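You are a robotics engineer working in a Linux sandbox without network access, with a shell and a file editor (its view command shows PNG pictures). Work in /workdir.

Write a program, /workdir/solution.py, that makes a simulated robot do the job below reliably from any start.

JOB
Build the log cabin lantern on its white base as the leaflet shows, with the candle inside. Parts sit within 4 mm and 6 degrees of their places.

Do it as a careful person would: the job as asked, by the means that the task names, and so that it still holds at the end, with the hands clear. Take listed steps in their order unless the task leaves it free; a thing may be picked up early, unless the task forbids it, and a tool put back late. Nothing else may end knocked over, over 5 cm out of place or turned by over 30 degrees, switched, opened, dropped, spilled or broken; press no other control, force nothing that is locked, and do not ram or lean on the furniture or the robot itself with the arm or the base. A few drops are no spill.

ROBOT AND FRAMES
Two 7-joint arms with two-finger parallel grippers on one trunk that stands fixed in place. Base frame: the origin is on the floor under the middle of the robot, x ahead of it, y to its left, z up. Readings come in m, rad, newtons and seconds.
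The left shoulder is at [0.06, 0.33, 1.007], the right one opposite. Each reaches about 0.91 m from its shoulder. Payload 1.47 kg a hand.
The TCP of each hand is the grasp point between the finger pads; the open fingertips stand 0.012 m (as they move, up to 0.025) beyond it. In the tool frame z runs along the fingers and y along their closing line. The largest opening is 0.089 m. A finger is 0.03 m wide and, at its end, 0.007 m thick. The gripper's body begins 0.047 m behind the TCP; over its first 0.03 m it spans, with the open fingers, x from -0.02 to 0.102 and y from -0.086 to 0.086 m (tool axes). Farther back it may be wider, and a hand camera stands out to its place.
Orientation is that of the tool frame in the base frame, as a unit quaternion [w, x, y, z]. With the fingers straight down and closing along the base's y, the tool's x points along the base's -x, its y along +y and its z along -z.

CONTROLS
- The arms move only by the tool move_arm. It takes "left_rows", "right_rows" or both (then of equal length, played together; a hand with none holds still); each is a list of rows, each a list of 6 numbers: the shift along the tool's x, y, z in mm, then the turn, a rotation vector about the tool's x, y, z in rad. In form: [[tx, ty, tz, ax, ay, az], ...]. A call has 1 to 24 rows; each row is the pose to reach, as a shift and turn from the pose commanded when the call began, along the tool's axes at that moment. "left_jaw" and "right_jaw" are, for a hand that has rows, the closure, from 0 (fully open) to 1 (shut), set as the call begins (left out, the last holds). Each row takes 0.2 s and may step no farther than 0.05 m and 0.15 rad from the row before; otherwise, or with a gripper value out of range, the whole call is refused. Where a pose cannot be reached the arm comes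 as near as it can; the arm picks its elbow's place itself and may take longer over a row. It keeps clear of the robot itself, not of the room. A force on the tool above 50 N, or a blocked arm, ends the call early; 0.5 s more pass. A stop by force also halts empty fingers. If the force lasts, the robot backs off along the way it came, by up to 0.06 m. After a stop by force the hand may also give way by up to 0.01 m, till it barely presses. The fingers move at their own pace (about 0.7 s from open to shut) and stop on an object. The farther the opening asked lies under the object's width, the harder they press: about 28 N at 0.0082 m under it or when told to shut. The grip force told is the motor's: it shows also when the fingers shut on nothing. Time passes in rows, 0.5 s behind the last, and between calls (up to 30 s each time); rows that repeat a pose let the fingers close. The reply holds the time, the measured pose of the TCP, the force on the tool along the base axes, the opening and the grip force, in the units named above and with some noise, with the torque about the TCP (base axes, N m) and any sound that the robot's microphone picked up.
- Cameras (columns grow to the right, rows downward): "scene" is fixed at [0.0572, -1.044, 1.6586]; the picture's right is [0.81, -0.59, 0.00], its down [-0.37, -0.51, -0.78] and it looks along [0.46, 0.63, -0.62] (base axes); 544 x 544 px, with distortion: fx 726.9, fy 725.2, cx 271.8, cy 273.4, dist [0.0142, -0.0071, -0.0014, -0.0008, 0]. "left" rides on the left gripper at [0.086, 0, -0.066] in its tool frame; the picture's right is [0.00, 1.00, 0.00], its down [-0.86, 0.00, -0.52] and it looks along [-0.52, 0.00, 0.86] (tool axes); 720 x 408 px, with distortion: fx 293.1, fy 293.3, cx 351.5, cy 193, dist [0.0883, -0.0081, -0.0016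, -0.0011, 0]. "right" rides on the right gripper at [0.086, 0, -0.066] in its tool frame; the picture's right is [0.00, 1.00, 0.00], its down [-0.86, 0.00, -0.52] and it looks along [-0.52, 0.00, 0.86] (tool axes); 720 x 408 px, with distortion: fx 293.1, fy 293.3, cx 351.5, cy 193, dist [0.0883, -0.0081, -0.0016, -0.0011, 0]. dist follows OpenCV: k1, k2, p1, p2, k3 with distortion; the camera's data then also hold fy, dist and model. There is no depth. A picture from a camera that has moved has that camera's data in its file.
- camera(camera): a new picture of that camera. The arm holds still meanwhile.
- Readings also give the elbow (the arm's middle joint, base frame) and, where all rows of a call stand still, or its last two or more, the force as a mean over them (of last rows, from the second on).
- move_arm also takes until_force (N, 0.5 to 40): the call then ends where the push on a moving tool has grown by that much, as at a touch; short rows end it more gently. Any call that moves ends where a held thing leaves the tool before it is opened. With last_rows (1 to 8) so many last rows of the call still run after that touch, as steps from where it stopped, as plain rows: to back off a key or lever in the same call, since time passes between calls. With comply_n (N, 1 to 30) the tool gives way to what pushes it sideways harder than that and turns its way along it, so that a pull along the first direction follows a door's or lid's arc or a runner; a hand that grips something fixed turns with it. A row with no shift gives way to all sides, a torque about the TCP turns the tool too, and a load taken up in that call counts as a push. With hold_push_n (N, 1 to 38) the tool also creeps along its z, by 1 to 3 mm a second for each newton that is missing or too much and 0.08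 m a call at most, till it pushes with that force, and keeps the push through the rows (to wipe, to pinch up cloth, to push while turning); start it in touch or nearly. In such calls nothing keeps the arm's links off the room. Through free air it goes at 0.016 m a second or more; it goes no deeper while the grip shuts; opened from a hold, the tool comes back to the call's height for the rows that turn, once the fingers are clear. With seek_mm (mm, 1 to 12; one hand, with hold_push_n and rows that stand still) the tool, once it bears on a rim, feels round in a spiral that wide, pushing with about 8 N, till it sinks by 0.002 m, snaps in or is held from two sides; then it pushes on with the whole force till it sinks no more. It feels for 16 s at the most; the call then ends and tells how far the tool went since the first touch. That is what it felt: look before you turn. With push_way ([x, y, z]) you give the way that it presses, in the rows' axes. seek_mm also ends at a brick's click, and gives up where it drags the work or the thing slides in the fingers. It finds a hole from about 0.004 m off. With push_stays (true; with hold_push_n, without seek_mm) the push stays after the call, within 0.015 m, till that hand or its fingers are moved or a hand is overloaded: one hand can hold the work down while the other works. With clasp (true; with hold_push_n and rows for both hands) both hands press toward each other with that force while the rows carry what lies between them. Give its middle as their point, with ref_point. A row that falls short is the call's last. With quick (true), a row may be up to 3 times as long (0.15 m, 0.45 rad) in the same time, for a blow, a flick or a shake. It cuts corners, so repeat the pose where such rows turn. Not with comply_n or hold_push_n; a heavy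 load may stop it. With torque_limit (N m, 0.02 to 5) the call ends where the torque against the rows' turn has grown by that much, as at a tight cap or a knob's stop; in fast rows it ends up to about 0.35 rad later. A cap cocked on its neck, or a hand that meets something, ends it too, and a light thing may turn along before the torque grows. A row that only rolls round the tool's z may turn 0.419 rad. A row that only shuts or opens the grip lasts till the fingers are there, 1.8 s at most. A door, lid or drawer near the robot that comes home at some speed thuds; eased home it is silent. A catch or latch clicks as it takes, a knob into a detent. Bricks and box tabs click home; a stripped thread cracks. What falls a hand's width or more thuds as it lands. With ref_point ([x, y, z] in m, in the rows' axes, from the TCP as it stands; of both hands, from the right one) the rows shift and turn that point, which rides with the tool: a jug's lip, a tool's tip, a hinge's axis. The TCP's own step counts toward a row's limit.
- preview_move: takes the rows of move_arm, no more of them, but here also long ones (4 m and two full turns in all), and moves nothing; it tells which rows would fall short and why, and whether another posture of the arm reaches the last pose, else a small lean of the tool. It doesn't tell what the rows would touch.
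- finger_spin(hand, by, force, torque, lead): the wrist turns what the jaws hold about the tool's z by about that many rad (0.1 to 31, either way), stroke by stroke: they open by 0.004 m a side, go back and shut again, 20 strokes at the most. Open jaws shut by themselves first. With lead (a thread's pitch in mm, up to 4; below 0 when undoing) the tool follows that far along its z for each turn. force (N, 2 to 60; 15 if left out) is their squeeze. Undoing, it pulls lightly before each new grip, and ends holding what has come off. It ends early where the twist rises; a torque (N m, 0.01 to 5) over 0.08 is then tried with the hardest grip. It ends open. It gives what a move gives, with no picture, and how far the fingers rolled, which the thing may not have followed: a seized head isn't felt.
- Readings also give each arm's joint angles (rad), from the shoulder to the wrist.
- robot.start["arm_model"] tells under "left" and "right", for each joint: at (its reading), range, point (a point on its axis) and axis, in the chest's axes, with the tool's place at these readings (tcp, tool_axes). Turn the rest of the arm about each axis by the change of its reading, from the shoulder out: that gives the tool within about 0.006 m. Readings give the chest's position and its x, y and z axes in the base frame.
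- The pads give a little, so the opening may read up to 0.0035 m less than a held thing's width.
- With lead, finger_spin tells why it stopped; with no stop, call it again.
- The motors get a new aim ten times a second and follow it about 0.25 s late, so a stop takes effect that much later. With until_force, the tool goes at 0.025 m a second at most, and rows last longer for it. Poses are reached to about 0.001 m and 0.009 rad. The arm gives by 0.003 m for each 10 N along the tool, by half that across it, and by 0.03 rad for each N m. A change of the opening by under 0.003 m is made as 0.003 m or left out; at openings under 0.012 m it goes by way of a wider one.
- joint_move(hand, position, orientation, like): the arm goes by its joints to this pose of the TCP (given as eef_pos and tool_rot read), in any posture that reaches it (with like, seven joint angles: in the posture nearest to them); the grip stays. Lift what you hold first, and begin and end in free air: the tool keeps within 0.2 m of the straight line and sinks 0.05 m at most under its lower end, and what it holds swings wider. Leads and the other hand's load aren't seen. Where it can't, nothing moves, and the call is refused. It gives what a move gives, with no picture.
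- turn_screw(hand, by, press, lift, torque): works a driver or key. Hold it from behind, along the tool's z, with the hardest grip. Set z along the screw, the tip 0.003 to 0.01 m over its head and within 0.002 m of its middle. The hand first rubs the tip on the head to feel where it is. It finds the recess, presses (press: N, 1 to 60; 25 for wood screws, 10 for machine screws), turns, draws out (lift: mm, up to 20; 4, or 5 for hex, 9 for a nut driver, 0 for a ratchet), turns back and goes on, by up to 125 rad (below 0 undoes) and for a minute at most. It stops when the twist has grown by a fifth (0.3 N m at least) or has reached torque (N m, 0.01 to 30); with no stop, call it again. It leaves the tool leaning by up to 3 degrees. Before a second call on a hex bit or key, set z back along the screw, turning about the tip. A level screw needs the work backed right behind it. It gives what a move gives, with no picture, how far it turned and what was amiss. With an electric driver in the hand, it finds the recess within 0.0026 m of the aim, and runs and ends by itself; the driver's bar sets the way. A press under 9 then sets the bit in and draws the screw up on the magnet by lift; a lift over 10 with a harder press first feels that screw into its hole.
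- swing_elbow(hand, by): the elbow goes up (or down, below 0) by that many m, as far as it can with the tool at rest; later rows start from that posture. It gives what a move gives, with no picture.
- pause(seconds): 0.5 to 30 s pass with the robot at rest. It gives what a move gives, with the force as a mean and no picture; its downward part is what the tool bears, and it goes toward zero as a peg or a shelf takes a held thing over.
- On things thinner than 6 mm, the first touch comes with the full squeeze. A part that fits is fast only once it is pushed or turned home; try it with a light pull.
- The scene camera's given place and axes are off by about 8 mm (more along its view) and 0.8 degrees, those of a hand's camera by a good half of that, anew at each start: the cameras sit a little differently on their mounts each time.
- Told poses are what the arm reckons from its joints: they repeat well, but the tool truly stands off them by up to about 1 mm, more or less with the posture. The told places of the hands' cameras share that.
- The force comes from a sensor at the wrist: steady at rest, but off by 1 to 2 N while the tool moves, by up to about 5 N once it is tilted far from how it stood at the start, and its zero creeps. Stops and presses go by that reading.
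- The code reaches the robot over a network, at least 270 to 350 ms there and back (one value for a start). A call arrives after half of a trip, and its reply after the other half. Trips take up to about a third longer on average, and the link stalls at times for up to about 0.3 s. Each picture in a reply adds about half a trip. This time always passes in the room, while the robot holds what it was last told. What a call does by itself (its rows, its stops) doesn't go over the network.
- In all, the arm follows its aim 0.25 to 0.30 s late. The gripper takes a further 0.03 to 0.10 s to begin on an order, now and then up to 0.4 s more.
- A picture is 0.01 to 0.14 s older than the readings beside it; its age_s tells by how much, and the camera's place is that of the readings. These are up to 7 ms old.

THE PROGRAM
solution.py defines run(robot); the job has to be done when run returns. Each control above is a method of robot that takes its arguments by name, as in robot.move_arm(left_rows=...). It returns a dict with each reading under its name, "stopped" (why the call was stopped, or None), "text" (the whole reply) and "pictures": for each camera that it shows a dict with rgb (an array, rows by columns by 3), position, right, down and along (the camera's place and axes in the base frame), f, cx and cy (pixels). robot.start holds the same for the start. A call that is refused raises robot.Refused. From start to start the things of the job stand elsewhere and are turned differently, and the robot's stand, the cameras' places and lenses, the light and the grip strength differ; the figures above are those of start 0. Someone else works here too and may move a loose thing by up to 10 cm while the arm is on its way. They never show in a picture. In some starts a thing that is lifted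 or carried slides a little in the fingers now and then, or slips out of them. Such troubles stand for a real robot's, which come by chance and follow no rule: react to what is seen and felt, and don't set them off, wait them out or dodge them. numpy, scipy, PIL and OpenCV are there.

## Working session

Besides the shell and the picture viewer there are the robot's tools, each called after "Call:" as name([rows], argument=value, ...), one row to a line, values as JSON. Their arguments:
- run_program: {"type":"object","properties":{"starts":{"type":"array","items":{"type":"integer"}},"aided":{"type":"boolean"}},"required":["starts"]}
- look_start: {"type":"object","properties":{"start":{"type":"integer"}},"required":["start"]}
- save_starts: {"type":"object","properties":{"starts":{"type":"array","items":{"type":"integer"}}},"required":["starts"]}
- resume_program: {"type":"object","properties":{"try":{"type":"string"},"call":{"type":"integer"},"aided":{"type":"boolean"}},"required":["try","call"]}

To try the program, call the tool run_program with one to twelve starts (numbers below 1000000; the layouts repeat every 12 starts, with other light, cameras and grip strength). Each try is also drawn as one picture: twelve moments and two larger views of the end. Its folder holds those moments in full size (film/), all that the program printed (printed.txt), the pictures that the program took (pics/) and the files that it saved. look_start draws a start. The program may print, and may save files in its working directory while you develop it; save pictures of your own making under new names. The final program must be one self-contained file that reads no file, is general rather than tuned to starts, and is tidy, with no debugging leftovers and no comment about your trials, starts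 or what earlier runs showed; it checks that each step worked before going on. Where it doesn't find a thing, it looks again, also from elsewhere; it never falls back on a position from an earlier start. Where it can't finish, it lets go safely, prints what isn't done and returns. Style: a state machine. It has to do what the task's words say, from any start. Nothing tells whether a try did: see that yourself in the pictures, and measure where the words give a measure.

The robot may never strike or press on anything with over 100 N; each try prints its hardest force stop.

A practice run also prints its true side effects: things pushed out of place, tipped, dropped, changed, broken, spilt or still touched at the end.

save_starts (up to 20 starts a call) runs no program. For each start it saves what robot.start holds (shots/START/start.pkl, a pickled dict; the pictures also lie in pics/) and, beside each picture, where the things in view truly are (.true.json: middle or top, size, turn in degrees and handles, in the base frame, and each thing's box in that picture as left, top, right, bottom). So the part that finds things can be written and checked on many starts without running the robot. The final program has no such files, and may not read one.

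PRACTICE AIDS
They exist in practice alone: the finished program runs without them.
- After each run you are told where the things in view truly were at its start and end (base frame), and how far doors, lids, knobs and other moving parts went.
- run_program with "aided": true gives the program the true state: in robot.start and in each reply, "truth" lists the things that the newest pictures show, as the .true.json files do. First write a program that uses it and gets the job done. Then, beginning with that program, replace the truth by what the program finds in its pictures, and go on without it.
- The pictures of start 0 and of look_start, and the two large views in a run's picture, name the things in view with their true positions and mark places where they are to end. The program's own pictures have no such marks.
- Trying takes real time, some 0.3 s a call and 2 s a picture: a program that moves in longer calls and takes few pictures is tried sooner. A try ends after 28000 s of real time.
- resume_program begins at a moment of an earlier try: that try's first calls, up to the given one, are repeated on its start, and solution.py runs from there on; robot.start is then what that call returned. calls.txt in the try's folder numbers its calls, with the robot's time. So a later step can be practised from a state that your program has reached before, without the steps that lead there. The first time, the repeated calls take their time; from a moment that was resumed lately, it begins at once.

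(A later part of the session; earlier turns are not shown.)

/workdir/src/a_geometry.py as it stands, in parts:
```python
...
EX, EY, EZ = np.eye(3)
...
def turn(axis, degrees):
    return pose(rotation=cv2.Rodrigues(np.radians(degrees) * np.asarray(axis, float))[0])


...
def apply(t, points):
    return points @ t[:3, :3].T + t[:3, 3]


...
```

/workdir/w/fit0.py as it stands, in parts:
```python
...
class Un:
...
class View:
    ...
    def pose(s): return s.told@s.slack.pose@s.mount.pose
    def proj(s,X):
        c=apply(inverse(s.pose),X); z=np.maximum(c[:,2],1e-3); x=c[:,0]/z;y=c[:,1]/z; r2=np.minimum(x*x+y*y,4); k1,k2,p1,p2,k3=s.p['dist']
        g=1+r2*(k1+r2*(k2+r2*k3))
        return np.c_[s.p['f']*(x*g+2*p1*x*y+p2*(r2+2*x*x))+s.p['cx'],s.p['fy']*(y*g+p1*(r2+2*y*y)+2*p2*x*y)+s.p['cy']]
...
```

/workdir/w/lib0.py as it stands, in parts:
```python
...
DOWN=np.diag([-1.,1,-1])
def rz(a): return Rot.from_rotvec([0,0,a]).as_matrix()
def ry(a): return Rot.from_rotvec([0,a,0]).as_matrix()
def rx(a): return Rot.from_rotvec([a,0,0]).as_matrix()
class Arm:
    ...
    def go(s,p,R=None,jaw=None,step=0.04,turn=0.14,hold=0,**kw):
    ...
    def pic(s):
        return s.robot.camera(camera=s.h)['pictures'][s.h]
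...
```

View /workdir/start0/pics/000_scene.png

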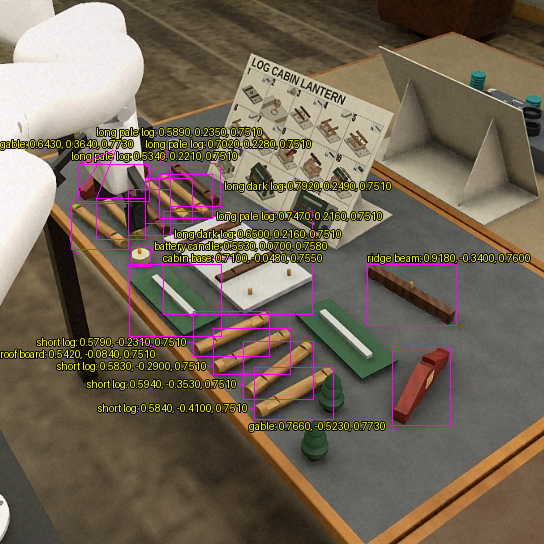

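```bash
cd /workdir; cat solution.py | tail -40; cat w/t3.py; cat w/mont.py; python3 - <<'E'
import pickle
s=pickle.load(open('shots/0/start.pkl','rb'))
for k,v in s.items():
    if k=='pictures': print({c:{a:(b if a!='rgb' else b.shape) for a,b in p.items()} for c,p in v.items()})
    else: print(k,v)
E
cat shots/0/pics/*scene*.true.json | head -60
```

```text
        if np.linalg.norm(e)>0.004: print('SHORT',s.r['text'][:400]); s.sync()
        print(s.h,'go',np.round(p,4),'err',np.round(e*1000,1),'rot',np.round(Rot.from_matrix(quat_R(s.r[s.h+'_tool_rot'])@R.T).as_rotvec(),3),'q',s.r[s.h+'_joint angles'],'t',s.r['t'],list(s.r['pictures']))
        return s.r
    def pic(s):
        return s.robot.camera(camera=s.h)['pictures'][s.h]
    def campose(s,c,target,yaw=0.0):
        d=np.array(target)-np.array(c); d/=np.linalg.norm(d)
        az=np.arctan2(d[1],d[0]); tilt=np.arccos(-d[2])-np.arcsin(0.5162)
        R=rz(az)@ry(-tilt)@DOWN
        return np.array(c)-R@np.array([0.086,0,-0.066]),R
def T(yaw,tilt=0,roll=0):
    return rz(np.radians(yaw))@ry(-np.radians(tilt))@rx(np.radians(roll))@rz(np.pi)@DOWN
def run(robot):
    L=Arm(robot,'left'); Rr=Arm(robot,'right')
    L.go([0.45,0.28,1.0],rz(1.6)@DOWN); L.go([0.45,0.28,1.0],T(0))
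    Rr.go([0.45,-0.28,1.0],rz(-1.6)@DOWN); Rr.go([0.45,-0.28,1.0],T(0))
    def show(A,B,p,R,jaw,sg,yaws,zz=0.905):
        p=np.array(p)
        A.go(p+[0,0,0.09],R,jaw=jaw); r=A.go(p,R,step=0.015,until_force=8)
        print('force',r[A.h+'_force'])
        r=A.go(A.p,jaw=1.0,hold=6); print('GRIP',r[A.h+'_grip_width'],r[A.h+'_gripper_force'],r[A.h+'_force'])
        p=A.p.copy()
        A.go(p+[0,0,0.12],step=0.02); r=robot.pause(seconds=1); print('held',r[A.h+'_grip_width'],r[A.h+'_force'],r[A.h+'_wrist_torque']); A.pic()
        P=np.array([0.45,-0.04*sg,0.98]); tl=np.degrees(np.arccos(min(1,-R[2,2])))
        B.go([0.45,0.2*sg,0.92],T(-90*sg,110))
        for yw in yaws:
            A.go(P,T(yw,tl)); 
            B.go([0.45,0.04*sg,zz],T(-90*sg,110)); B.pic()
        A.go(P,T(yaws[-1],tl))
        A.go(P,rx(sg*1.2)@T(yaws[-1],tl)); B.pic()
        A.go(P,T(yaws[-1],tl))
        B.go([0.45,0.2*sg,0.92]); B.go([0.45,0.28*sg,1.0],T(0))
        A.go(p+[0,0,0.12],R); A.go(p+[0,0,0.01],R,step=0.02); A.go(p-[0,0,0.003],until_force=3,step=0.005); A.go(A.p,jaw=jaw,hold=4); A.go(p+[0,0,0.12])
        A.go([0.45,-0.28*sg,1.0],T(0))
    show(Rr,L,[0.594,-0.35,0.765],T(5),0.55,1,[0])
    show(Rr,L,[0.553,-0.09,0.775],T(-94+180),0.5,1,[70,0])
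    show(Rr,L,[0.759,-0.495,0.785],T(-5,20),0.4,1,[0],0.89)
    show(Rr,L,[0.618,-0.536,0.785],T(0),0.1,1,[0],0.885)
    show(L,Rr,[0.575,0.059,0.768],T(-20),0.2,-1,[0])
    show(L,Rr,[0.873,0.362,0.772],T(0,42),0.3,-1,[0])
exec(open('/workdir/w/fit0.py').read())
M={h:Un(np.eye(4),(4,4,4,.5,.5,.5)) for h in('left','right')}
m0,sl,D1,bp=pickle.load(open('w/cal7c.pkl','rb'))
D.update(D1); D.update(rnd=3.2,cl0=46,cl1=58,cl2=56.5,cw=22,t2z=36,t2y=43,t3z=53,t3r=11,t4z=57,t4y=61,t4r=14,mR=14)
for k in SH: SH[k]=make(k)
for h in M: M[h].pose=m0[h]
V=[View(f,M['left' if 'left' in f else 'right'],(.5,.5,.5,.06,.06,.06)) for f in sl]
for v in V: v.slack.pose=sl[v.name]
B=scene7()
for b,p in zip(B,bp): b.pose=p
def Tt(yaw,tilt=0): return turn(EZ,yaw)@turn(EY,-tilt)@turn(EZ,180)@turn(EY,180)
extra=[]
def held(names,kind,i,grasp,tools):
    for n,T in zip(names,tools):
        v=View('runs/006_start7/pics/'+n,M['left' if 'left' in n else 'right'],(.5,.5,.5,.06,.06,.06)); v.dark[:]=False
        extra.append((v,[Body(kind,T@inverse(grasp)@B[i].pose,(2,2,2,1,1,1))]))
Pp=pose((450,-40,980)); rr=turn(EX,np.degrees(1.2))
g=pose((594,-350,765))@Tt(5); held(['014_right','019_left','023_left'],'short',6,g,[shifted(g,(0,0,120)),Pp@Tt(0),Pp@rr@Tt(0)])
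g=pose((553,-90,776.5))@Tt(86); held(['043_right','048_left','052_left','056_left'],'board',15,g,[shifted(g,(0,0,118.5)),Pp@Tt(70),Pp@Tt(0),Pp@rr@Tt(0)])
g=pose((759,-495,785))@Tt(-5,20); held(['076_right','081_left','084_left'],'gable',13,g,[shifted(g,(0,0,120)),Pp@Tt(0,20),Pp@rr@Tt(0,20)])
g=pose((618,-536,785))@Tt(0); held(['103_right','108_left','111_left'],'tree',18,g,[shifted(g,(0,0,120)),Pp@Tt(0),Pp@rr@Tt(0)])
g=pose((575,59,768))@Tt(-20); held(['129_left'],'candle',1,g,[shifted(g,(0,0,120))])
g=pose((873,362,772))@Tt(0,42); held(['154_left'],'chimney',17,g,[shifted(g,(0,0,120))])
solve(extra,[10,8,6,4,3,2])
d0=dict(D)
dims=[k for k in D if k not in('flat','br')]
solve([(v,B) for v in V]+extra,[2,2,1.5,1.5,1,1,1],[k for k in dims if k!='rnd'])
print({k:round(D[k],2) for k in D})
pickle.dump(({h:M[h].pose for h in M},{v.name:v.slack.pose for v in V},D,[b.pose for b in B]),open('w/cal7d.pkl','wb'))
W={v.name[-20:].split('/')[-1][:3]:v for v in V}
X={v.name.split('/')[-1][:3]:(v,b) for v,b in extra}
def pad(ims,w=1500):
    out=[];row=[]
    for im in ims:
        if sum(r.shape[1] for r in row)+im.shape[1]>w: out.append(row); row=[]
        row.append(im)
    out.append(row); R=[]
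    for row in out:
        h=max(r.shape[0] for r in row); o=np.zeros((h,w,3),np.uint8); x=0
        for r in row: o[:r.shape[0],x:x+r.shape[1]]=r; x+=r.shape[1]
        R.append(o)
    return np.vstack(R)

def raw(v,f,c): return draw(v,[],f,c)
cv2.imwrite('w/a.png',pad([draw(W['028'],B,9,(615,680,185,255)),raw(W['021'],7,(40,180,60,140)),draw(*X['019'],9,(205,300,105,155)),draw(W['050'],B,6,(430,570,90,180)),raw(W['010'],7,(290,425,125,215)),draw(*X['056'],4,(200,280,60,190))]))
import sys,glob,cv2,numpy as np,os
d=sys.argv[1]; out=sys.argv[2]; a=int(sys.argv[3]); b=int(sys.argv[4]); cols=int(sys.argv[5]) if len(sys.argv)>5 else 2
fs=[f for f in sorted(glob.glob(d+'/pics/*.png')) if 'scene' not in f and a<=int(os.path.basename(f).split('_')[0])<=b]
ims=[]
for f in fs:
    im=cv2.imread(f)[::-1,::-1].copy(); cv2.putText(im,os.path.basename(f),(300,20),0,0.6,(0,255,255),2); ims.append(im)
while len(ims)%cols: ims.append(np.zeros_like(ims[0]))
m=np.vstack([np.hstack(ims[i:i+cols]) for i in range(0,len(ims),cols)])
if m.shape[1]>1800: m=cv2.resize(m,None,fx=1800/m.shape[1],fy=1800/m.shape[1],interpolation=cv2.INTER_AREA)
cv2.imwrite(out,m)
stopped None
text t: 0.0
left_eef_pos: [0.4461, 0.123, 1.0313]
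left_tool_rot: [0.0, 0.0, 1.0, 0.0]
left_force: [0.0, 0.0, 0.0]
left_wrist_torque: [0.0, 0.0, 0.0]
left_grip_width: 0.0888
left_gripper_force: 0.0
left_joint angles: [0.714, -0.141, -0.208, 2.007, -0.03, 1.272, -2.625]
left_elbow: [0.0739, 0.3322, 1.3041]
right_eef_pos: [0.4134, -0.2098, 1.0779]
right_tool_rot: [0.0, 0.001, 1.0, 0.0]
right_force: [0.0, 0.0, 0.0]
right_wrist_torque: [0.0, 0.0, 0.0]
right_grip_width: 0.0888
right_gripper_force: 0.1
right_joint angles: [1.386, -0.571, -0.787, 2.059, -0.393, 1.511, -2.431]
right_elbow: [0.073, -0.4618, 1.2738]
chest position: [-0.0002, 0.0, 1.0071]
chest axes: [[1.0, -0.0004, 0.0], [0.0004, 1.0, 0.0], [0.0, 0.0, 1.0]]
t 0.0
left_eef_pos [0.4461, 0.123, 1.0313]
left_tool_rot [0.0, 0.0, 1.0, 0.0]
left_force [0.0, 0.0, 0.0]
left_wrist_torque [0.0, 0.0, 0.0]
left_grip_width 0.0888
left_gripper_force 0.0
left_joint angles [0.714, -0.141, -0.208, 2.007, -0.03, 1.272, -2.625]
left_elbow [0.0739, 0.3322, 1.3041]
right_eef_pos [0.4134, -0.2098, 1.0779]
right_tool_rot [0.0, 0.001, 1.0, 0.0]
right_force [0.0, 0.0, 0.0]
right_wrist_torque [0.0, 0.0, 0.0]
right_grip_width 0.0888
right_gripper_force 0.1
right_joint angles [1.386, -0.571, -0.787, 2.059, -0.393, 1.511, -2.431]
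right_elbow [0.073, -0.4618, 1.2738]
chest position [-0.0002, 0.0, 1.0071]
chest axes [[1.0, -0.0004, 0.0], [0.0004, 1.0, 0.0], [0.0, 0.0, 1.0]]
{'scene': {'position': array([ 0.0572, -1.044 ,  1.6586]), 'right': array([ 0.8103, -0.586 ,  0.    ]), 'down': array([-0.3655, -0.5054, -0.7817]), 'along': array([ 0.4581,  0.6334, -0.6237]), 'f': 726.9, 'cx': 271.8, 'cy': 273.4, 'fy': 725.2, 'dist': array([ 0.0142, -0.0071, -0.0014, -0.0008,  0.    ]), 'model': 'radial', 'age_s': 0.033, 'rgb': (544, 544, 3)}, 'right': {'position': array([ 0.3268, -0.2098,  1.1441]), 'right': array([0.0025, 1.    , 0.    ]), 'down': array([ 0.8562, -0.0021,  0.5166]), 'along': array([ 0.5166, -0.0013, -0.8562]), 'f': 293.1, 'cx': 351.5, 'cy': 193.0, 'fy': 293.3, 'dist': array([ 0.0883, -0.0081, -0.0016, -0.0011,  0.    ]), 'model': 'radial', 'age_s': 0.034, 'rgb': (408, 720, 3)}, 'left': {'position': array([0.3598, 0.1228, 1.0982]), 'right': array([ 1.1e-03,  1.0e+00, -7.0e-04]), 'down': array([ 8.564e-01, -6.000e-04,  5.162e-01]), 'along': array([ 0.5162, -0.0012, -0.8564]), 'f': 293.1, 'cx': 351.5, 'cy': 193.0, 'fy': 293.3, 'dist': array([ 0.0883, -0.0081, -0.0016, -0.0011,  0.    ]), 'model': 'radial', 'age_s': 0.026, 'rgb': (408, 720, 3)}}
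arm_model {'left': {'at': [0.71314, -0.1412, -0.20735, 2.00678, -0.03019, 1.27322, -2.62515], 'range': [[-3.05433, 3.05433], [-2.02458, 2.05949], [-3.05433, 3.05433], [-0.05236, 3.15905], [-3.05433, 3.05433], [-1.65806, 3.10669], [-3.05433, 3.05433]], 'point': [[0.06, 0.33, 0.0], [0.06, 0.33, 0.0], [0.0288, 0.357, 0.2901], [0.0744, 0.3319, 0.2973], [0.3799, 0.1609, 0.271], [0.3799, 0.1609, 0.271], [0.446, 0.1233, 0.174]], 'axis': [[0.0, 0.0, -1.0], [0.6543, 0.7563, 0.0], [0.1064, -0.0921, -0.99], [0.4861, 0.8734, -0.029], [-0.8312, 0.4724, 0.2932], [0.4941, 0.8694, -0.0002], [0.0, 0.0002, 1.0]], 'slides': [False, False, False, False, False, False, False], 'tcp': [0.446, 0.1233, 0.0242], 'tool_axes': [[-1.0, 0.0004, 0.0], [0.0004, 1.0, -0.0002], [0.0, -0.0002, -1.0]]}, 'right': {'at': [1.38544, -0.57037, -0.78767, 2.05966, -0.39322, 1.51111, -2.43194], 'range': [[-3.05433, 3.05433], [-2.02458, 2.05949], [-3.05433, 3.05433], [-0.05236, 3.15905], [-3.05433, 3.05433], [-1.65806, 3.10669], [-3.05433, 3.05433]], 'point': [[0.06, -0.33, 0.0], [0.06, -0.33, 0.0], [0.0308, -0.4855, 0.2466], [0.0731, -0.4617, 0.2666], [0.3554, -0.2592, 0.3179], [0.3554, -0.2592, 0.3179], [0.4132, -0.2097, 0.2209]], 'axis': [[0.0, 0.0, 1.0], [-0.9829, 0.1844, 0.0], [-0.0996, -0.5307, 0.8417], [-0.5835, 0.7163, 0.3827], [0.7583, 0.6492, -0.0589], [-0.6503, 0.7597, 0.0001], [0.0005, 0.0006, -1.0]], 'slides': [False, False, False, False, False, False, False], 'tcp': [0.4133, -0.2096, 0.0711], 'tool_axes': [[-1.0, 0.0017, -0.0005], [0.0017, 1.0, 0.0006], [0.0005, 0.0006, -1.0]]}}
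{"time_s": 0.0, "things": [{"name": "cabin base", "centre": [0.71, -0.048, 0.755], "size": [0.29, 0.17, 0.03], "yaw": -88.0, "tilt": 0, "foot_top_z": [0.74, 0.77], "box": [163, 211, 312, 314]}, {"name": "battery candle", "centre": [0.553, 0.07, 0.758], "size": [0.038, 0.038, 0.036], "yaw": -73.0, "tilt": 0, "foot_top_z": [0.74, 0.776], "box": [131, 247, 150, 266]}, {"name": "long dark log", "centre": [0.65, 0.216, 0.751], "size": [0.19, 0.023, 0.022], "yaw": -95.0, "tilt": 0, "foot_top_z": [0.74, 0.762], "box": [128, 189, 170, 235]}, {"name": "long dark log", "centre": [0.792, 0.249, 0.751], "size": [0.19, 0.023, 0.022], "yaw": -91.0, "tilt": 0, "foot_top_z": [0.74, 0.762], "box": [170, 163, 220, 206]}, {"name": "short log", "centre": [0.579, -0.231, 0.751], "size": [0.15, 0.023, 0.022], "yaw": -1.0, "tilt": 0, "foot_top_z": [0.74, 0.762], "box": [193, 311, 269, 356]}, {"name": "short log", "centre": [0.583, -0.29, 0.751], "size": [0.15, 0.023, 0.022], "yaw": -2.0, "tilt": 0, "foot_top_z": [0.74, 0.762], "box": [213, 328, 290, 374]}, {"name": "long pale log", "centre": [0.534, 0.221, 0.751], "size": [0.19, 0.023, 0.022], "yaw": -83.0, "tilt": 0, "foot_top_z": [0.74, 0.762], "box": [71, 203, 128, 249]}, {"name": "long pale log", "centre": [0.702, 0.228, 0.751], "size": [0.19, 0.023, 0.022], "yaw": -89.0, "tilt": 0, "foot_top_z": [0.74, 0.762], "box": [145, 178, 192, 223]}, {"name": "short log", "centre": [0.594, -0.353, 0.751], "size": [0.15, 0.023, 0.022], "yaw": 10.0, "tilt": 0, "foot_top_z": [0.74, 0.762], "box": [243, 341, 313, 399]}, {"name": "short log", "centre": [0.584, -0.41, 0.751], "size": [0.15, 0.023, 0.022], "yaw": -1.0, "tilt": 0, "foot_top_z": [0.74, 0.762], "box": [254, 367, 333, 419]}, {"name": "long pale log", "centre": [0.589, 0.235, 0.751], "size": [0.19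, 0.023, 0.022], "yaw": -90.0, "tilt": 0, "foot_top_z": [0.74, 0.762], "box": [96, 198, 145, 239]}, {"name": "long pale log", "centre": [0.747, 0.216, 0.751], "size": [0.19, 0.023, 0.022], "yaw": -89.0, "tilt": 0, "foot_top_z": [0.74, 0.762], "box": [159, 174, 212, 218]}, {"name": "gable", "centre": [0.643, 0.364, 0.773], "size": [0.172, 0.022, 0.066], "yaw": 3.0, "tilt": 0, "foot_top_z": [0.74, 0.806], "box": [78, 164, 149, 201]}, {"name": "gable", "centre": [0.766, -0.523, 0.773], "size": [0.172, 0.022, 0.066], "yaw": 20.0, "tilt": 0, "foot_top_z": [0.74, 0.806], "box": [392, 347, 450, 425]}, {"name": "ridge beam", "centre": [0.918, -0.34, 0.76], "size": [0.196, 0.018, 0.04], "yaw": -83.0, "tilt": 0, "foot_top_z": [0.74, 0.78], "box": [367, 264, 456, 325]}, {"name": "roof board", "centre": [0.542, -0.084, 0.751], "size": [0.2, 0.081, 0.023], "yaw": -88.0, "tilt": 0, "foot_top_z": [0.74, 0.763], "box": [129, 264, 221, 336]}]}
```

```bash
cd /workdir; python3 - <<'E'
import cv2,numpy as np
ims=[cv2.imread('runs/006_start7/pics/%s.png'%n)[::-1,::-1] for n in ('019_left','023_left','048_left','014_right')]
ims=[(255*(i/255.)**0.6).astype(np.uint8) for i in ims]
cv2.imwrite('w/a.png',np.vstack([np.hstack(ims[:2]),np.hstack(ims[2:])]))
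E
```

```text
(no output)
```

View /workdir/w/a.png

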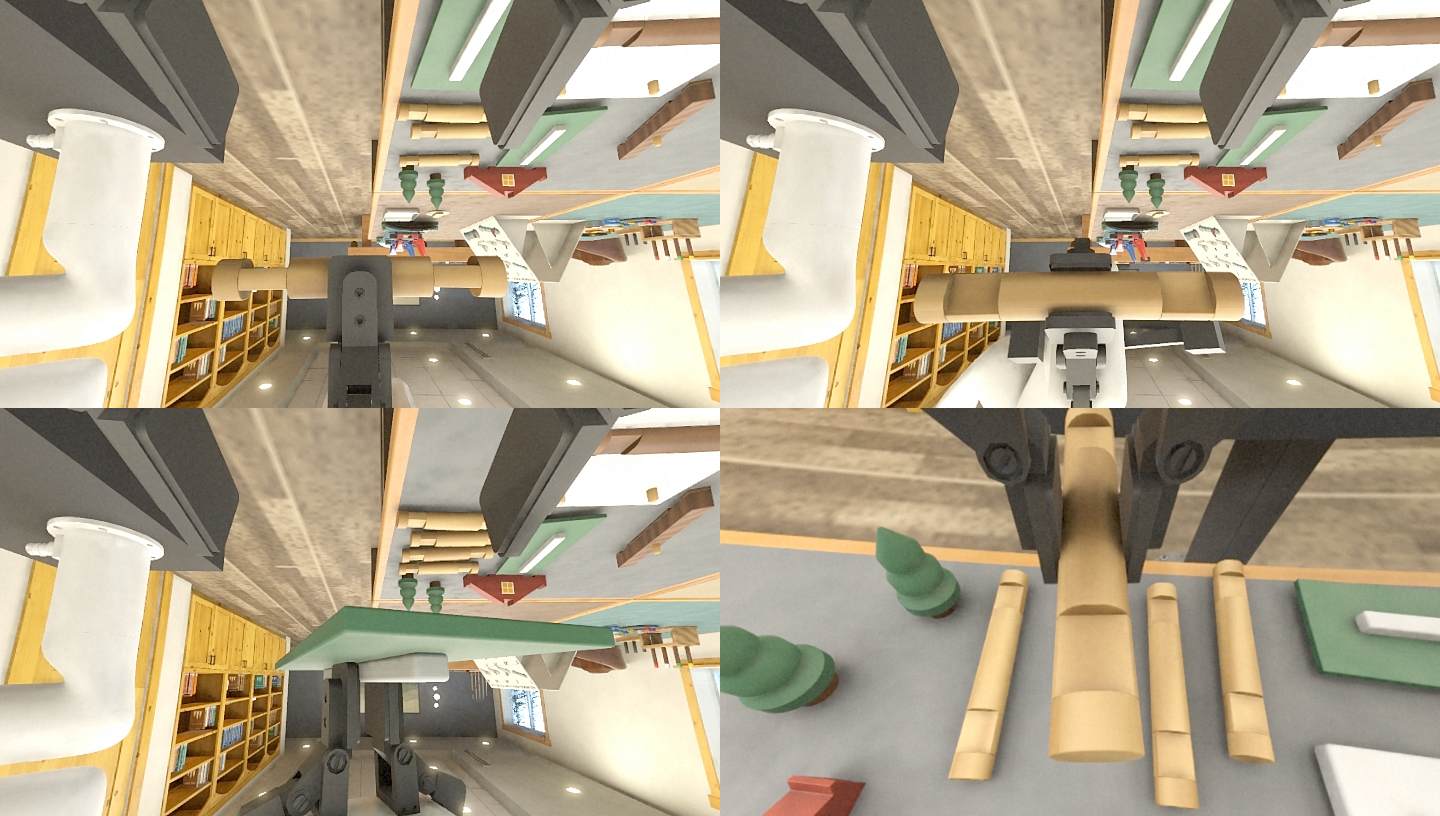

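```bash
cd /workdir; cat w/lib0.py > solution.py; cat >> solution.py <<'E'
def T(yaw,tilt=0,roll=0):
    return rz(np.radians(yaw))@ry(-np.radians(tilt))@rx(np.radians(roll))@rz(np.pi)@DOWN
def run(robot):
    L=Arm(robot,'left'); R=Arm(robot,'right')
    L.go([0.45,0.28,1.0],rz(1.6)@DOWN); L.go([0.45,0.28,1.0],T(0))
    R.go([0.45,-0.28,1.0],rz(-1.6)@DOWN); R.go([0.45,-0.28,1.0],T(0))
    L.go([0.45,0.2,0.95],T(-90,110)); L.go([0.45,0.10,0.90],T(-90,121))
    R.go([0.45,-0.06,0.93],T(90))
    for j in (0,0.3,0.55,0.75,1.0):
        r=R.go(R.p,jaw=j,hold=5); print('JAW',j,r['right_grip_width']); L.pic(); R.pic()
    R.go([0.45,-0.06,0.93],T(0),jaw=0.75); L.pic()
    L.go([0.45,0.25,0.95],T(-90,121)); L.pic()
    R.go([0.45,-0.06,0.93],T(-90)); L.pic()
    R.go([0.55,-0.1,0.95],T(0,60)); L.pic()
    L.go([0.45,0.3,1.0],T(-45,60));L.go([0.45,0.3,1.0],T(0,30))
    R.go([0.45,-0.3,1.0],T(0,30))
    L.go([0.62,0.25,0.9],T(-10,85)); L.pic()
    L.go([0.62,0.40,0.9],T(-40,85)); L.pic()
    R.go([0.62,-0.25,0.9],T(30,85)); R.pic()
    R.go([0.8,-0.3,0.9],T(60,80)); R.pic()
E
```

```text
(no output)
```

Call:
run_program(starts=[7])

```text
start 7: the program ran to its end; ended at 72 s after 41 calls; force stops 0; side effects: none; picture: runs/007_start7/film.png
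truly, at the start (base frame, m): cabin base middle [0.721, -0.065, 0.755], turned -91.0 degrees; battery candle middle [0.575, 0.059, 0.758], turned -71.0 degrees; long dark log middle [0.654, 0.218, 0.751], turned -92.0 degrees; long dark log middle [0.819, 0.198, 0.751], turned -104.0 degrees; short log middle [0.572, -0.244, 0.751], turned -4.0 degrees; short log middle [0.6, -0.295, 0.751], turned 0.0 degrees; long pale log middle [0.545, 0.224, 0.751], turned -90.0 degrees; long pale log middle [0.698, 0.235, 0.751], turned -90.0 degrees; short log middle [0.594, -0.35, 0.751], turned 5.0 degrees; short log middle [0.596, -0.416, 0.751], turned 2.0 degrees; long pale log middle [0.593, 0.234, 0.751], turned -93.0 degrees; long pale log middle [0.75, 0.241, 0.751], turned -85.0 degrees; gable middle [0.601, 0.397, 0.773], turned -5.0 degrees; gable middle [0.759, -0.495, 0.773], turned -5.0 degrees; ridge beam middle [0.877, -0.295, 0.76], turned -69.0 degrees; roof board middle [0.553, -0.09, 0.751], turned -94.0 degrees
truly, at the end (base frame, m): cabin base middle [0.721, -0.065, 0.755], turned -91.0 degrees; battery candle middle [0.575, 0.059, 0.758], turned -71.0 degrees; long dark log middle [0.654, 0.218, 0.751], turned -92.0 degrees; long dark log middle [0.819, 0.198, 0.751], turned -104.0 degrees; short log middle [0.572, -0.244, 0.751], turned -4.0 degrees; short log middle [0.6, -0.295, 0.751], turned 0.0 degrees; long pale log middle [0.545, 0.224, 0.751], turned -90.0 degrees; long pale log middle [0.698, 0.235, 0.751], turned -90.0 degrees; short log middle [0.594, -0.35, 0.751], turned 5.0 degrees; short log middle [0.596, -0.416, 0.751], turned 2.0 degrees; long pale log middle [0.593, 0.234, 0.751], turned -93.0 degrees; long pale log middle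 [0.75, 0.241, 0.751], turned -85.0 degrees; gable middle [0.601, 0.397, 0.773], turned -5.0 degrees; gable middle [0.759, -0.495, 0.773], turned -5.0 degrees; ridge beam middle [0.877, -0.295, 0.76], turned -69.0 degrees; roof board middle [0.553, -0.09, 0.751], turned -94.0 degrees
]
JAW 0.75 0.022
right go [ 0.45 -0.06  0.93] err [-0.5  0.3  0.1] rot [-0.001  0.004  0.003] q [0.972, 0.059, -0.374, 2.084, 0.026, 1.005, -0.986] t 37.2 []
JAW 1.0 0.0
right go [ 0.45 -0.06  0.93] err [-0.2 -0.1  0. ] rot [0.006 0.002 0.002] q [0.969, 0.058, -0.372, 2.089, 0.031, 0.998, 0.579] t 41.4 []
left go [0.45 0.25 0.95] err [-0.4 -0.2 -0.3] rot [-0.001  0.002  0.003] q [0.25, 0.925, -0.726, 2.122, 1.595, 2.693, -2.889] t 44.3 []
right go [ 0.45 -0.06  0.93] err [0.3 0.4 0. ] rot [ 0.004  0.001 -0.003] q [0.97, 0.059, -0.372, 2.087, 0.03, 1.0, 2.155] t 48.0 []
right go [ 0.55 -0.1   0.95] err [ 0.2  0.2 -0.1] rot [ 0.002  0.003 -0.003] q [0.904, -0.016, -0.384, 2.363, -1.941, 0.485, 2.262] t 52.3 []
left go [0.45 0.3  1.  ] err [-0.3  0.1 -0.1] rot [-0.002 -0.003  0.003] q [1.669, 1.03, -2.274, 2.754, 1.703, 1.749, -2.002] t 55.8 []
left go [0.45 0.3  1.  ] err [ 0.  -0.1  0.1] rot [ 0.003 -0.     0.003] q [1.803, 1.532, -2.22, 2.592, 1.375, 1.51, -0.841] t 58.1 []
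right go [ 0.45 -0.3   1.  ] err [-0.9  0.4 -0.6] rot [-0.002 -0.     0.001] q [0.885, -0.852, -0.705, 2.655, -0.908, 0.831, 0.75] t 60.3 []
SHORT t: 62.8
left_eef_pos: [0.5975, 0.2558, 0.9137]
left_tool_rot: [0.052, 0.776, -0.055, 0.626]
left_force: [-0.3, 0.2, 0.0]
left_wrist_torque: [-0.01, -0.01, -0.04]
left_grip_width: 0.0888
left_gripper_force: 0.1
left_joint angles: [1.765, 1.487, -1.428, 2.552, 3.058, 0.925, -1.587]
left_elbow: [0.055, 0.0329, 1.0241]
left hand out of reach, approached as far as the arm can: row 7 (row 7: joint 5 at 
left go [0.62 0.25 0.9 ] err [-22.5   5.8  13.7] rot [0.009 0.125 0.023] q [1.765, 1.487, -1.428, 2.552, 3.058, 0.925, -1.587] t 62.8 []
left go [0.62 0.4  0.9 ] err [ 0.4  0.9 -0.7] rot [ 0.002  0.002 -0.001] q [0.691, 1.248, -1.319, 2.302, 2.66, 2.143, -2.119] t 65.4 []
right go [ 0.62 -0.25  0.9 ] err [-0.1 -0.4  0.5] rot [ 0.001 -0.002  0.001] q [1.649, -1.843, -1.77, 2.18, -3.063, 0.209, 1.162] t 69.4 []
SHORT t: 71.7
left_eef_pos: [0.6203, 0.4004, 0.8995]
left_tool_rot: [0.23, 0.694, -0.252, 0.634]
left_force: [-0.6, 0.4, -0.3]
left_wrist_torque: [-0.04, -0.03, 0.02]
left_grip_width: 0.0888
left_gripper_force: 0.0
left_joint angles: [0.693, 1.248, -1.321, 2.302, 2.658, 2.142, -2.119]
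left_elbow: [0.3089, 0.189, 1.0879]
right_eef_pos: [0.7578, -0.2897, 0.9041]
right_tool_rot: [-0.289, 0.678, 0.341, 0.58
right go [ 0.8 -0.3  0.9] err [-42.2  10.3   4.1] rot [ 0.015 -0.018 -0.121] q [2.588, -1.543, -2.175, 0.595, -2.583, -0.958, 1.304] t 71.7 []
```

```bash
cd /workdir; grep -E "JAW|SHORT|out of" runs/007_start7/printed.txt; ls runs/007_start7/pics/*.png; cat runs/007_start7/calls.txt | cut -c1-120 | head -8; python3 - <<'E'
import cv2,numpy as np,glob
fs=sorted(f for f in glob.glob('runs/007_start7/pics/*left.png'))[1:]
ims=[cv2.imread(f) for f in fs]
ims=[(255*(i/255.)**0.7).astype(np.uint8) for i in ims]
a=[i[:,190:530] for i in ims[:8]]
cv2.imwrite('w/a.png',np.vstack([np.hstack(a[:4]),np.hstack(a[4:8]),np.hstack([ims[8][:,20:700],ims[9][:,20:700]])]))
E
```

```text
JAW 0 0.0888
JAW 0.3 0.062
JAW 0.55 0.04
JAW 0.75 0.022
JAW 1.0 0.0
SHORT t: 62.8
left hand out of reach, approached as far as the arm can: row 7 (row 7: joint 5 at 
SHORT t: 71.7
runs/007_start7/pics/000_left.png
runs/007_start7/pics/000_right.png
runs/007_start7/pics/000_scene.png
runs/007_start7/pics/013_left.png
runs/007_start7/pics/014_right.png
runs/007_start7/pics/016_left.png
runs/007_start7/pics/017_right.png
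runs/007_start7/pics/020_left.png
runs/007_start7/pics/021_right.png
runs/007_start7/pics/023_left.png
runs/007_start7/pics/024_right.png
runs/007_start7/pics/027_left.png
runs/007_start7/pics/028_right.png
runs/007_start7/pics/030_left.png
runs/007_start7/pics/033_left.png
runs/007_start7/pics/035_left.png
runs/007_start7/pics/038_left.png
runs/007_start7/pics/044_left.png
runs/007_start7/pics/047_left.png
runs/007_start7/pics/050_right.png
runs/007_start7/pics/052_right.png
1 3.1 s move_arm
2 6.4 s move_arm
3 9.7 s move_arm
4 12.9 s move_arm
5 17.2 s move_arm
6 18.6 s move_arm
7 21.9 s move_arm
8 24.0 s move_arm
```

View /workdir/w/a.png

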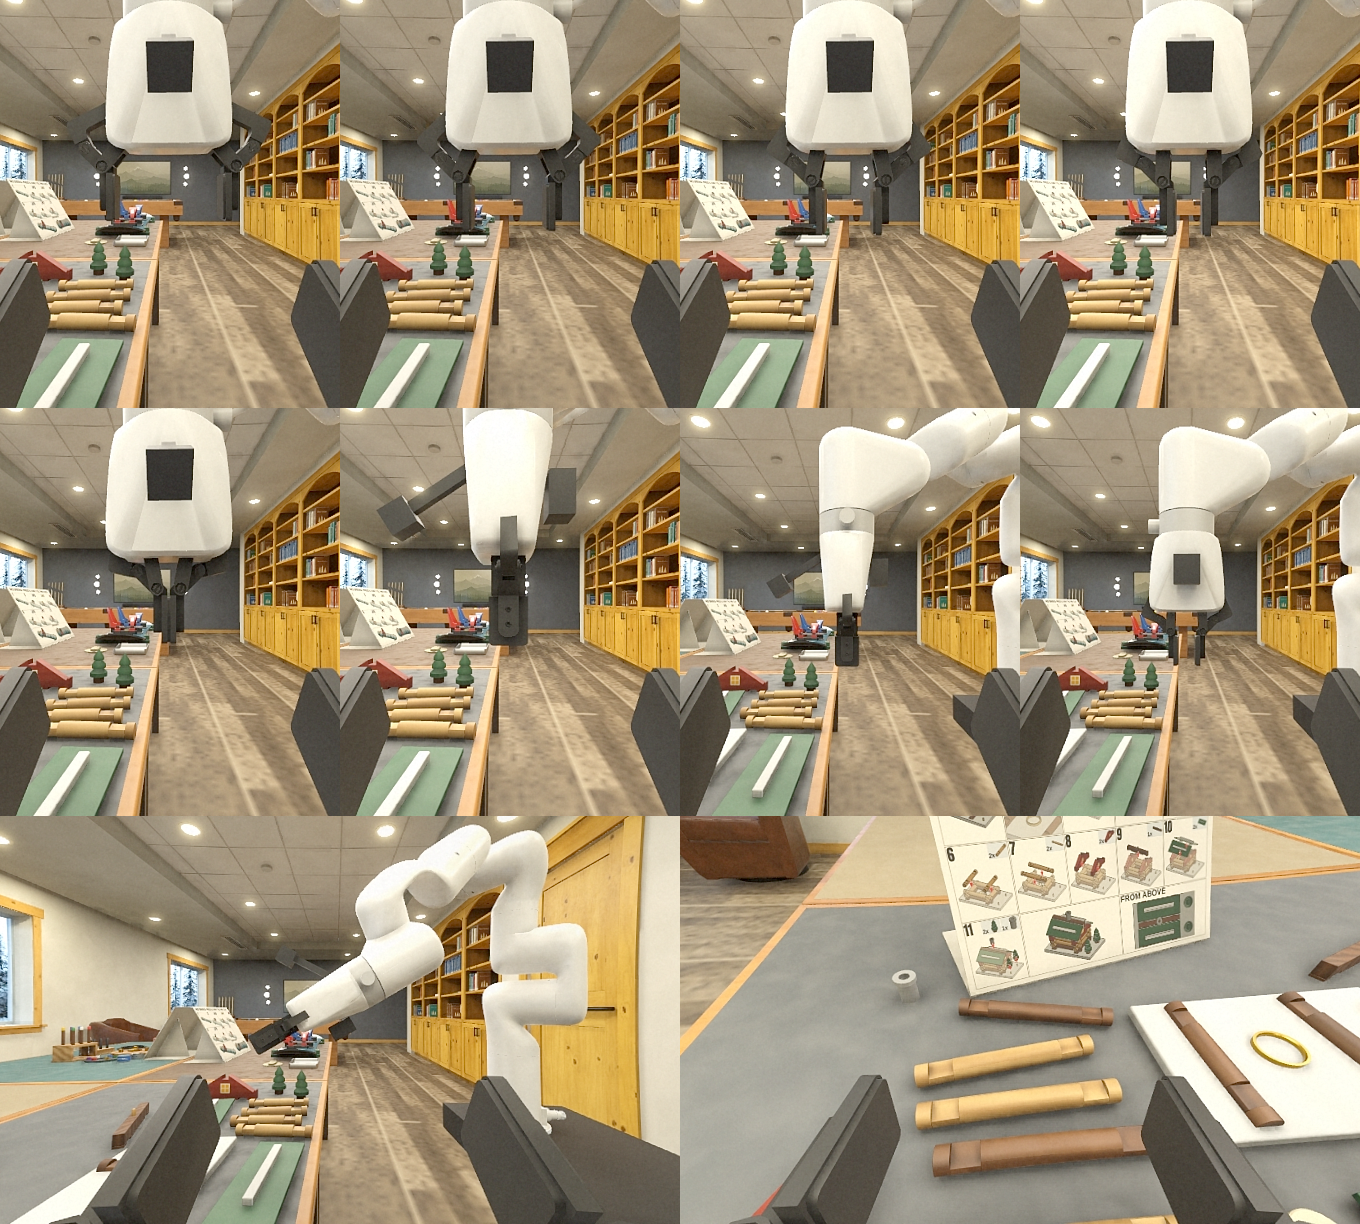

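```bash
cd /workdir; cat > w/t4.py <<'E'
exec(open('/workdir/w/fit0.py').read())
m0,sl,D1,bp=pickle.load(open('w/cal7d.pkl','rb'))
M={h:Un(m0[h],(4,4,4,.5,.5,.5)) for h in m0}
def Tt(yaw,tilt=0): return turn(EZ,yaw)@turn(EY,-tilt)@turn(EZ,180)@turn(EY,180)
def rect(n,T,ax,ur,zr,f):
    v=View('runs/007_start7/pics/'+n,M['left'])
    u=np.arange(ur[0],ur[1],1/f); z=np.arange(zr[0],zr[1],1/f); U,Z=np.meshgrid(u,z)
    X=np.zeros((U.size,3)); X[:,ax]=U.ravel(); X[:,2]=Z.ravel()
    q=v.proj(apply(T,X)).astype(np.float32).reshape(*U.shape,2)
    im=cv2.remap(v.rgb[:,:,::-1],q[...,0],q[...,1],cv2.INTER_CUBIC); im=(255*(im/255.)**0.55).astype(np.uint8)
    st=10 if f>2.5 else 20
    for a in range(int(np.ceil(ur[0]/st))*st,ur[1],st):
        x=int((a-ur[0])*f); im[::4,x]=(255,0,0); 
        if a%(2*st)==0: cv2.putText(im,str(a),(x-8,12),0,0.35,(0,0,255),1)
    for a in range(int(np.ceil(zr[0]/st))*st,zr[1],st):
        y=int((a-zr[0])*f); im[y,::4]=(255,0,0); cv2.putText(im,str(a),(0,y),0,0.35,(0,0,255),1)
    return im
T=pose((449.6,-59.8,930))@Tt(90)
a=[rect(n+'_left',T,1,(-5,95),(-110,35),3.6) for n in('013','020','023','027')]
b=[rect('030_left',pose((450,-60,930))@Tt(0),0,(-65,120),(-110,35),3.6),rect('033_left',pose((450,-60,930))@Tt(0),0,(-130,120),(-300,35),1.55),rect('035_left',pose((450,-60,930))@Tt(-90),1,(-120,120),(-300,35),1.55)]
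def row(ims,w=1460):
    o=np.zeros((max(i.shape[0] for i in ims),w,3),np.uint8);x=0
    for i in ims: o[:i.shape[0],x:x+i.shape[1]]=i; x+=i.shape[1]
    return o
cv2.imwrite('w/a.png',np.vstack([row(a),row(b)]))
E
python3 w/t4.py
```

```text
(no output)
```

View /workdir/w/a.png

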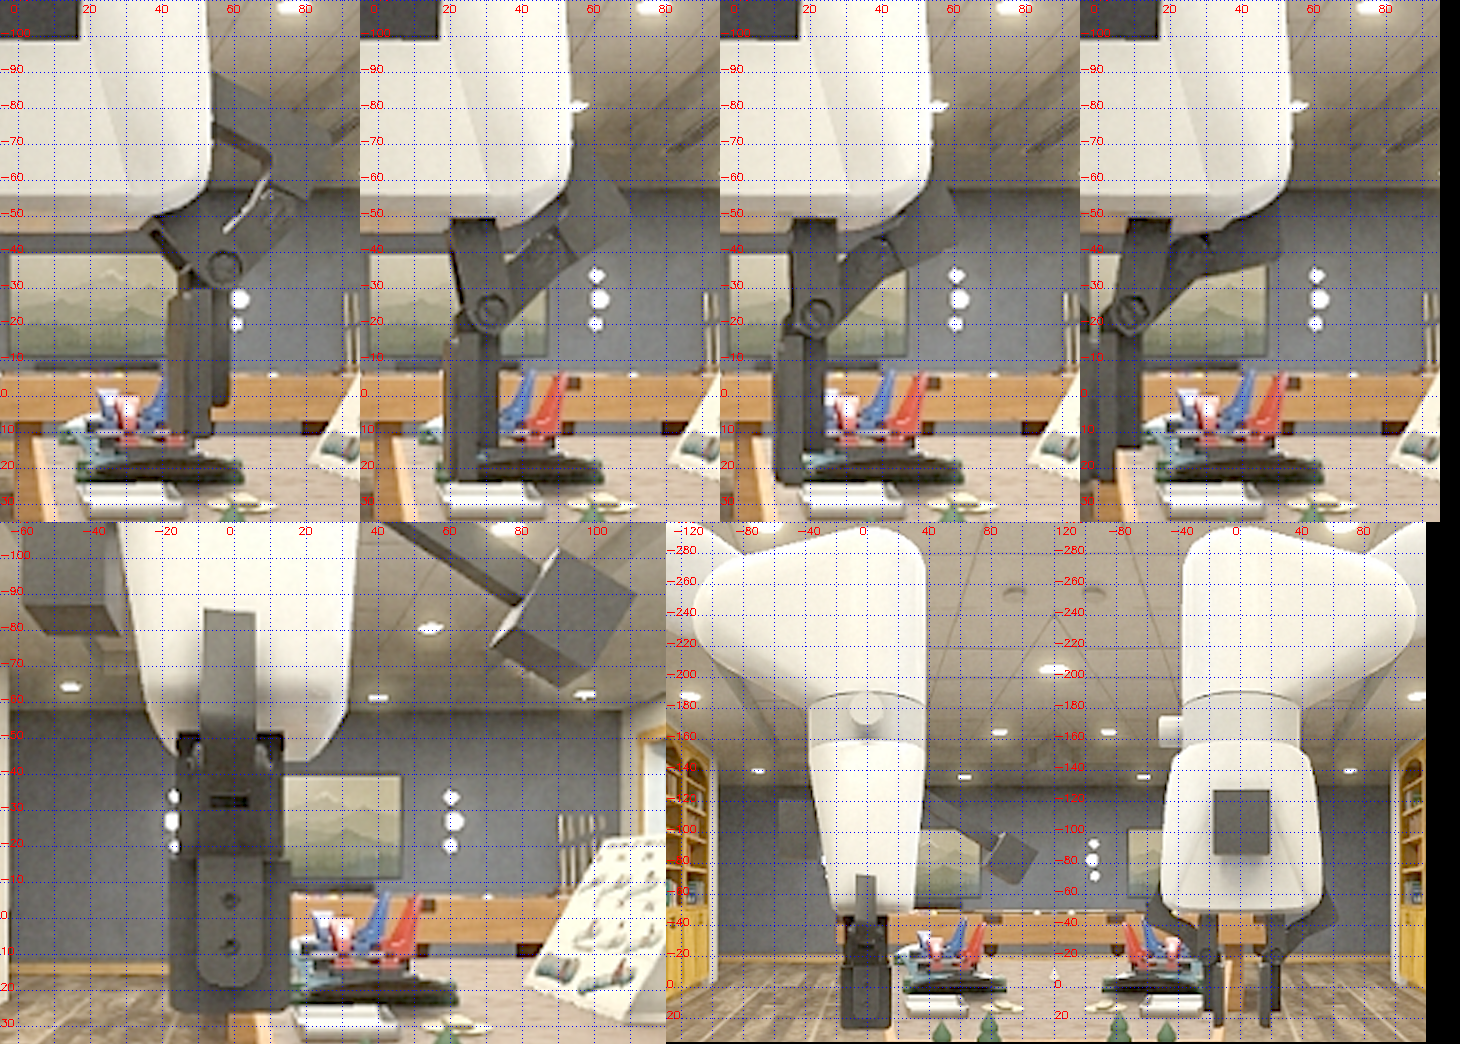

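```bash
cd /workdir; ls runs/002_start0/pics/*.png; python3 - <<'E'
import cv2,numpy as np,glob
fs=['runs/007_start7/pics/'+n+'.png' for n in ('047_left','050_right','052_right','000_left')]
ims=[cv2.imread(f) for f in fs]
s=[cv2.resize(cv2.imread(glob.glob('shots/%d/pics/*scene.png'%k)[0]),(480,480)) for k in (7,9,8)]
cv2.imwrite('w/a.png',np.vstack([np.hstack(ims[:2]),np.hstack(ims[2:]),np.hstack(s)]))
E
```

```text
runs/002_start0/pics/000_left.png
runs/002_start0/pics/000_right.png
runs/002_start0/pics/000_scene.png
runs/002_start0/pics/003_left.png
runs/002_start0/pics/006_left.png
runs/002_start0/pics/008_left.png
runs/002_start0/pics/011_left.png
runs/002_start0/pics/013_left.png
runs/002_start0/pics/016_left.png
runs/002_start0/pics/018_left.png
runs/002_start0/pics/021_left.png
runs/002_start0/pics/023_left.png
runs/002_start0/pics/025_left.png
```

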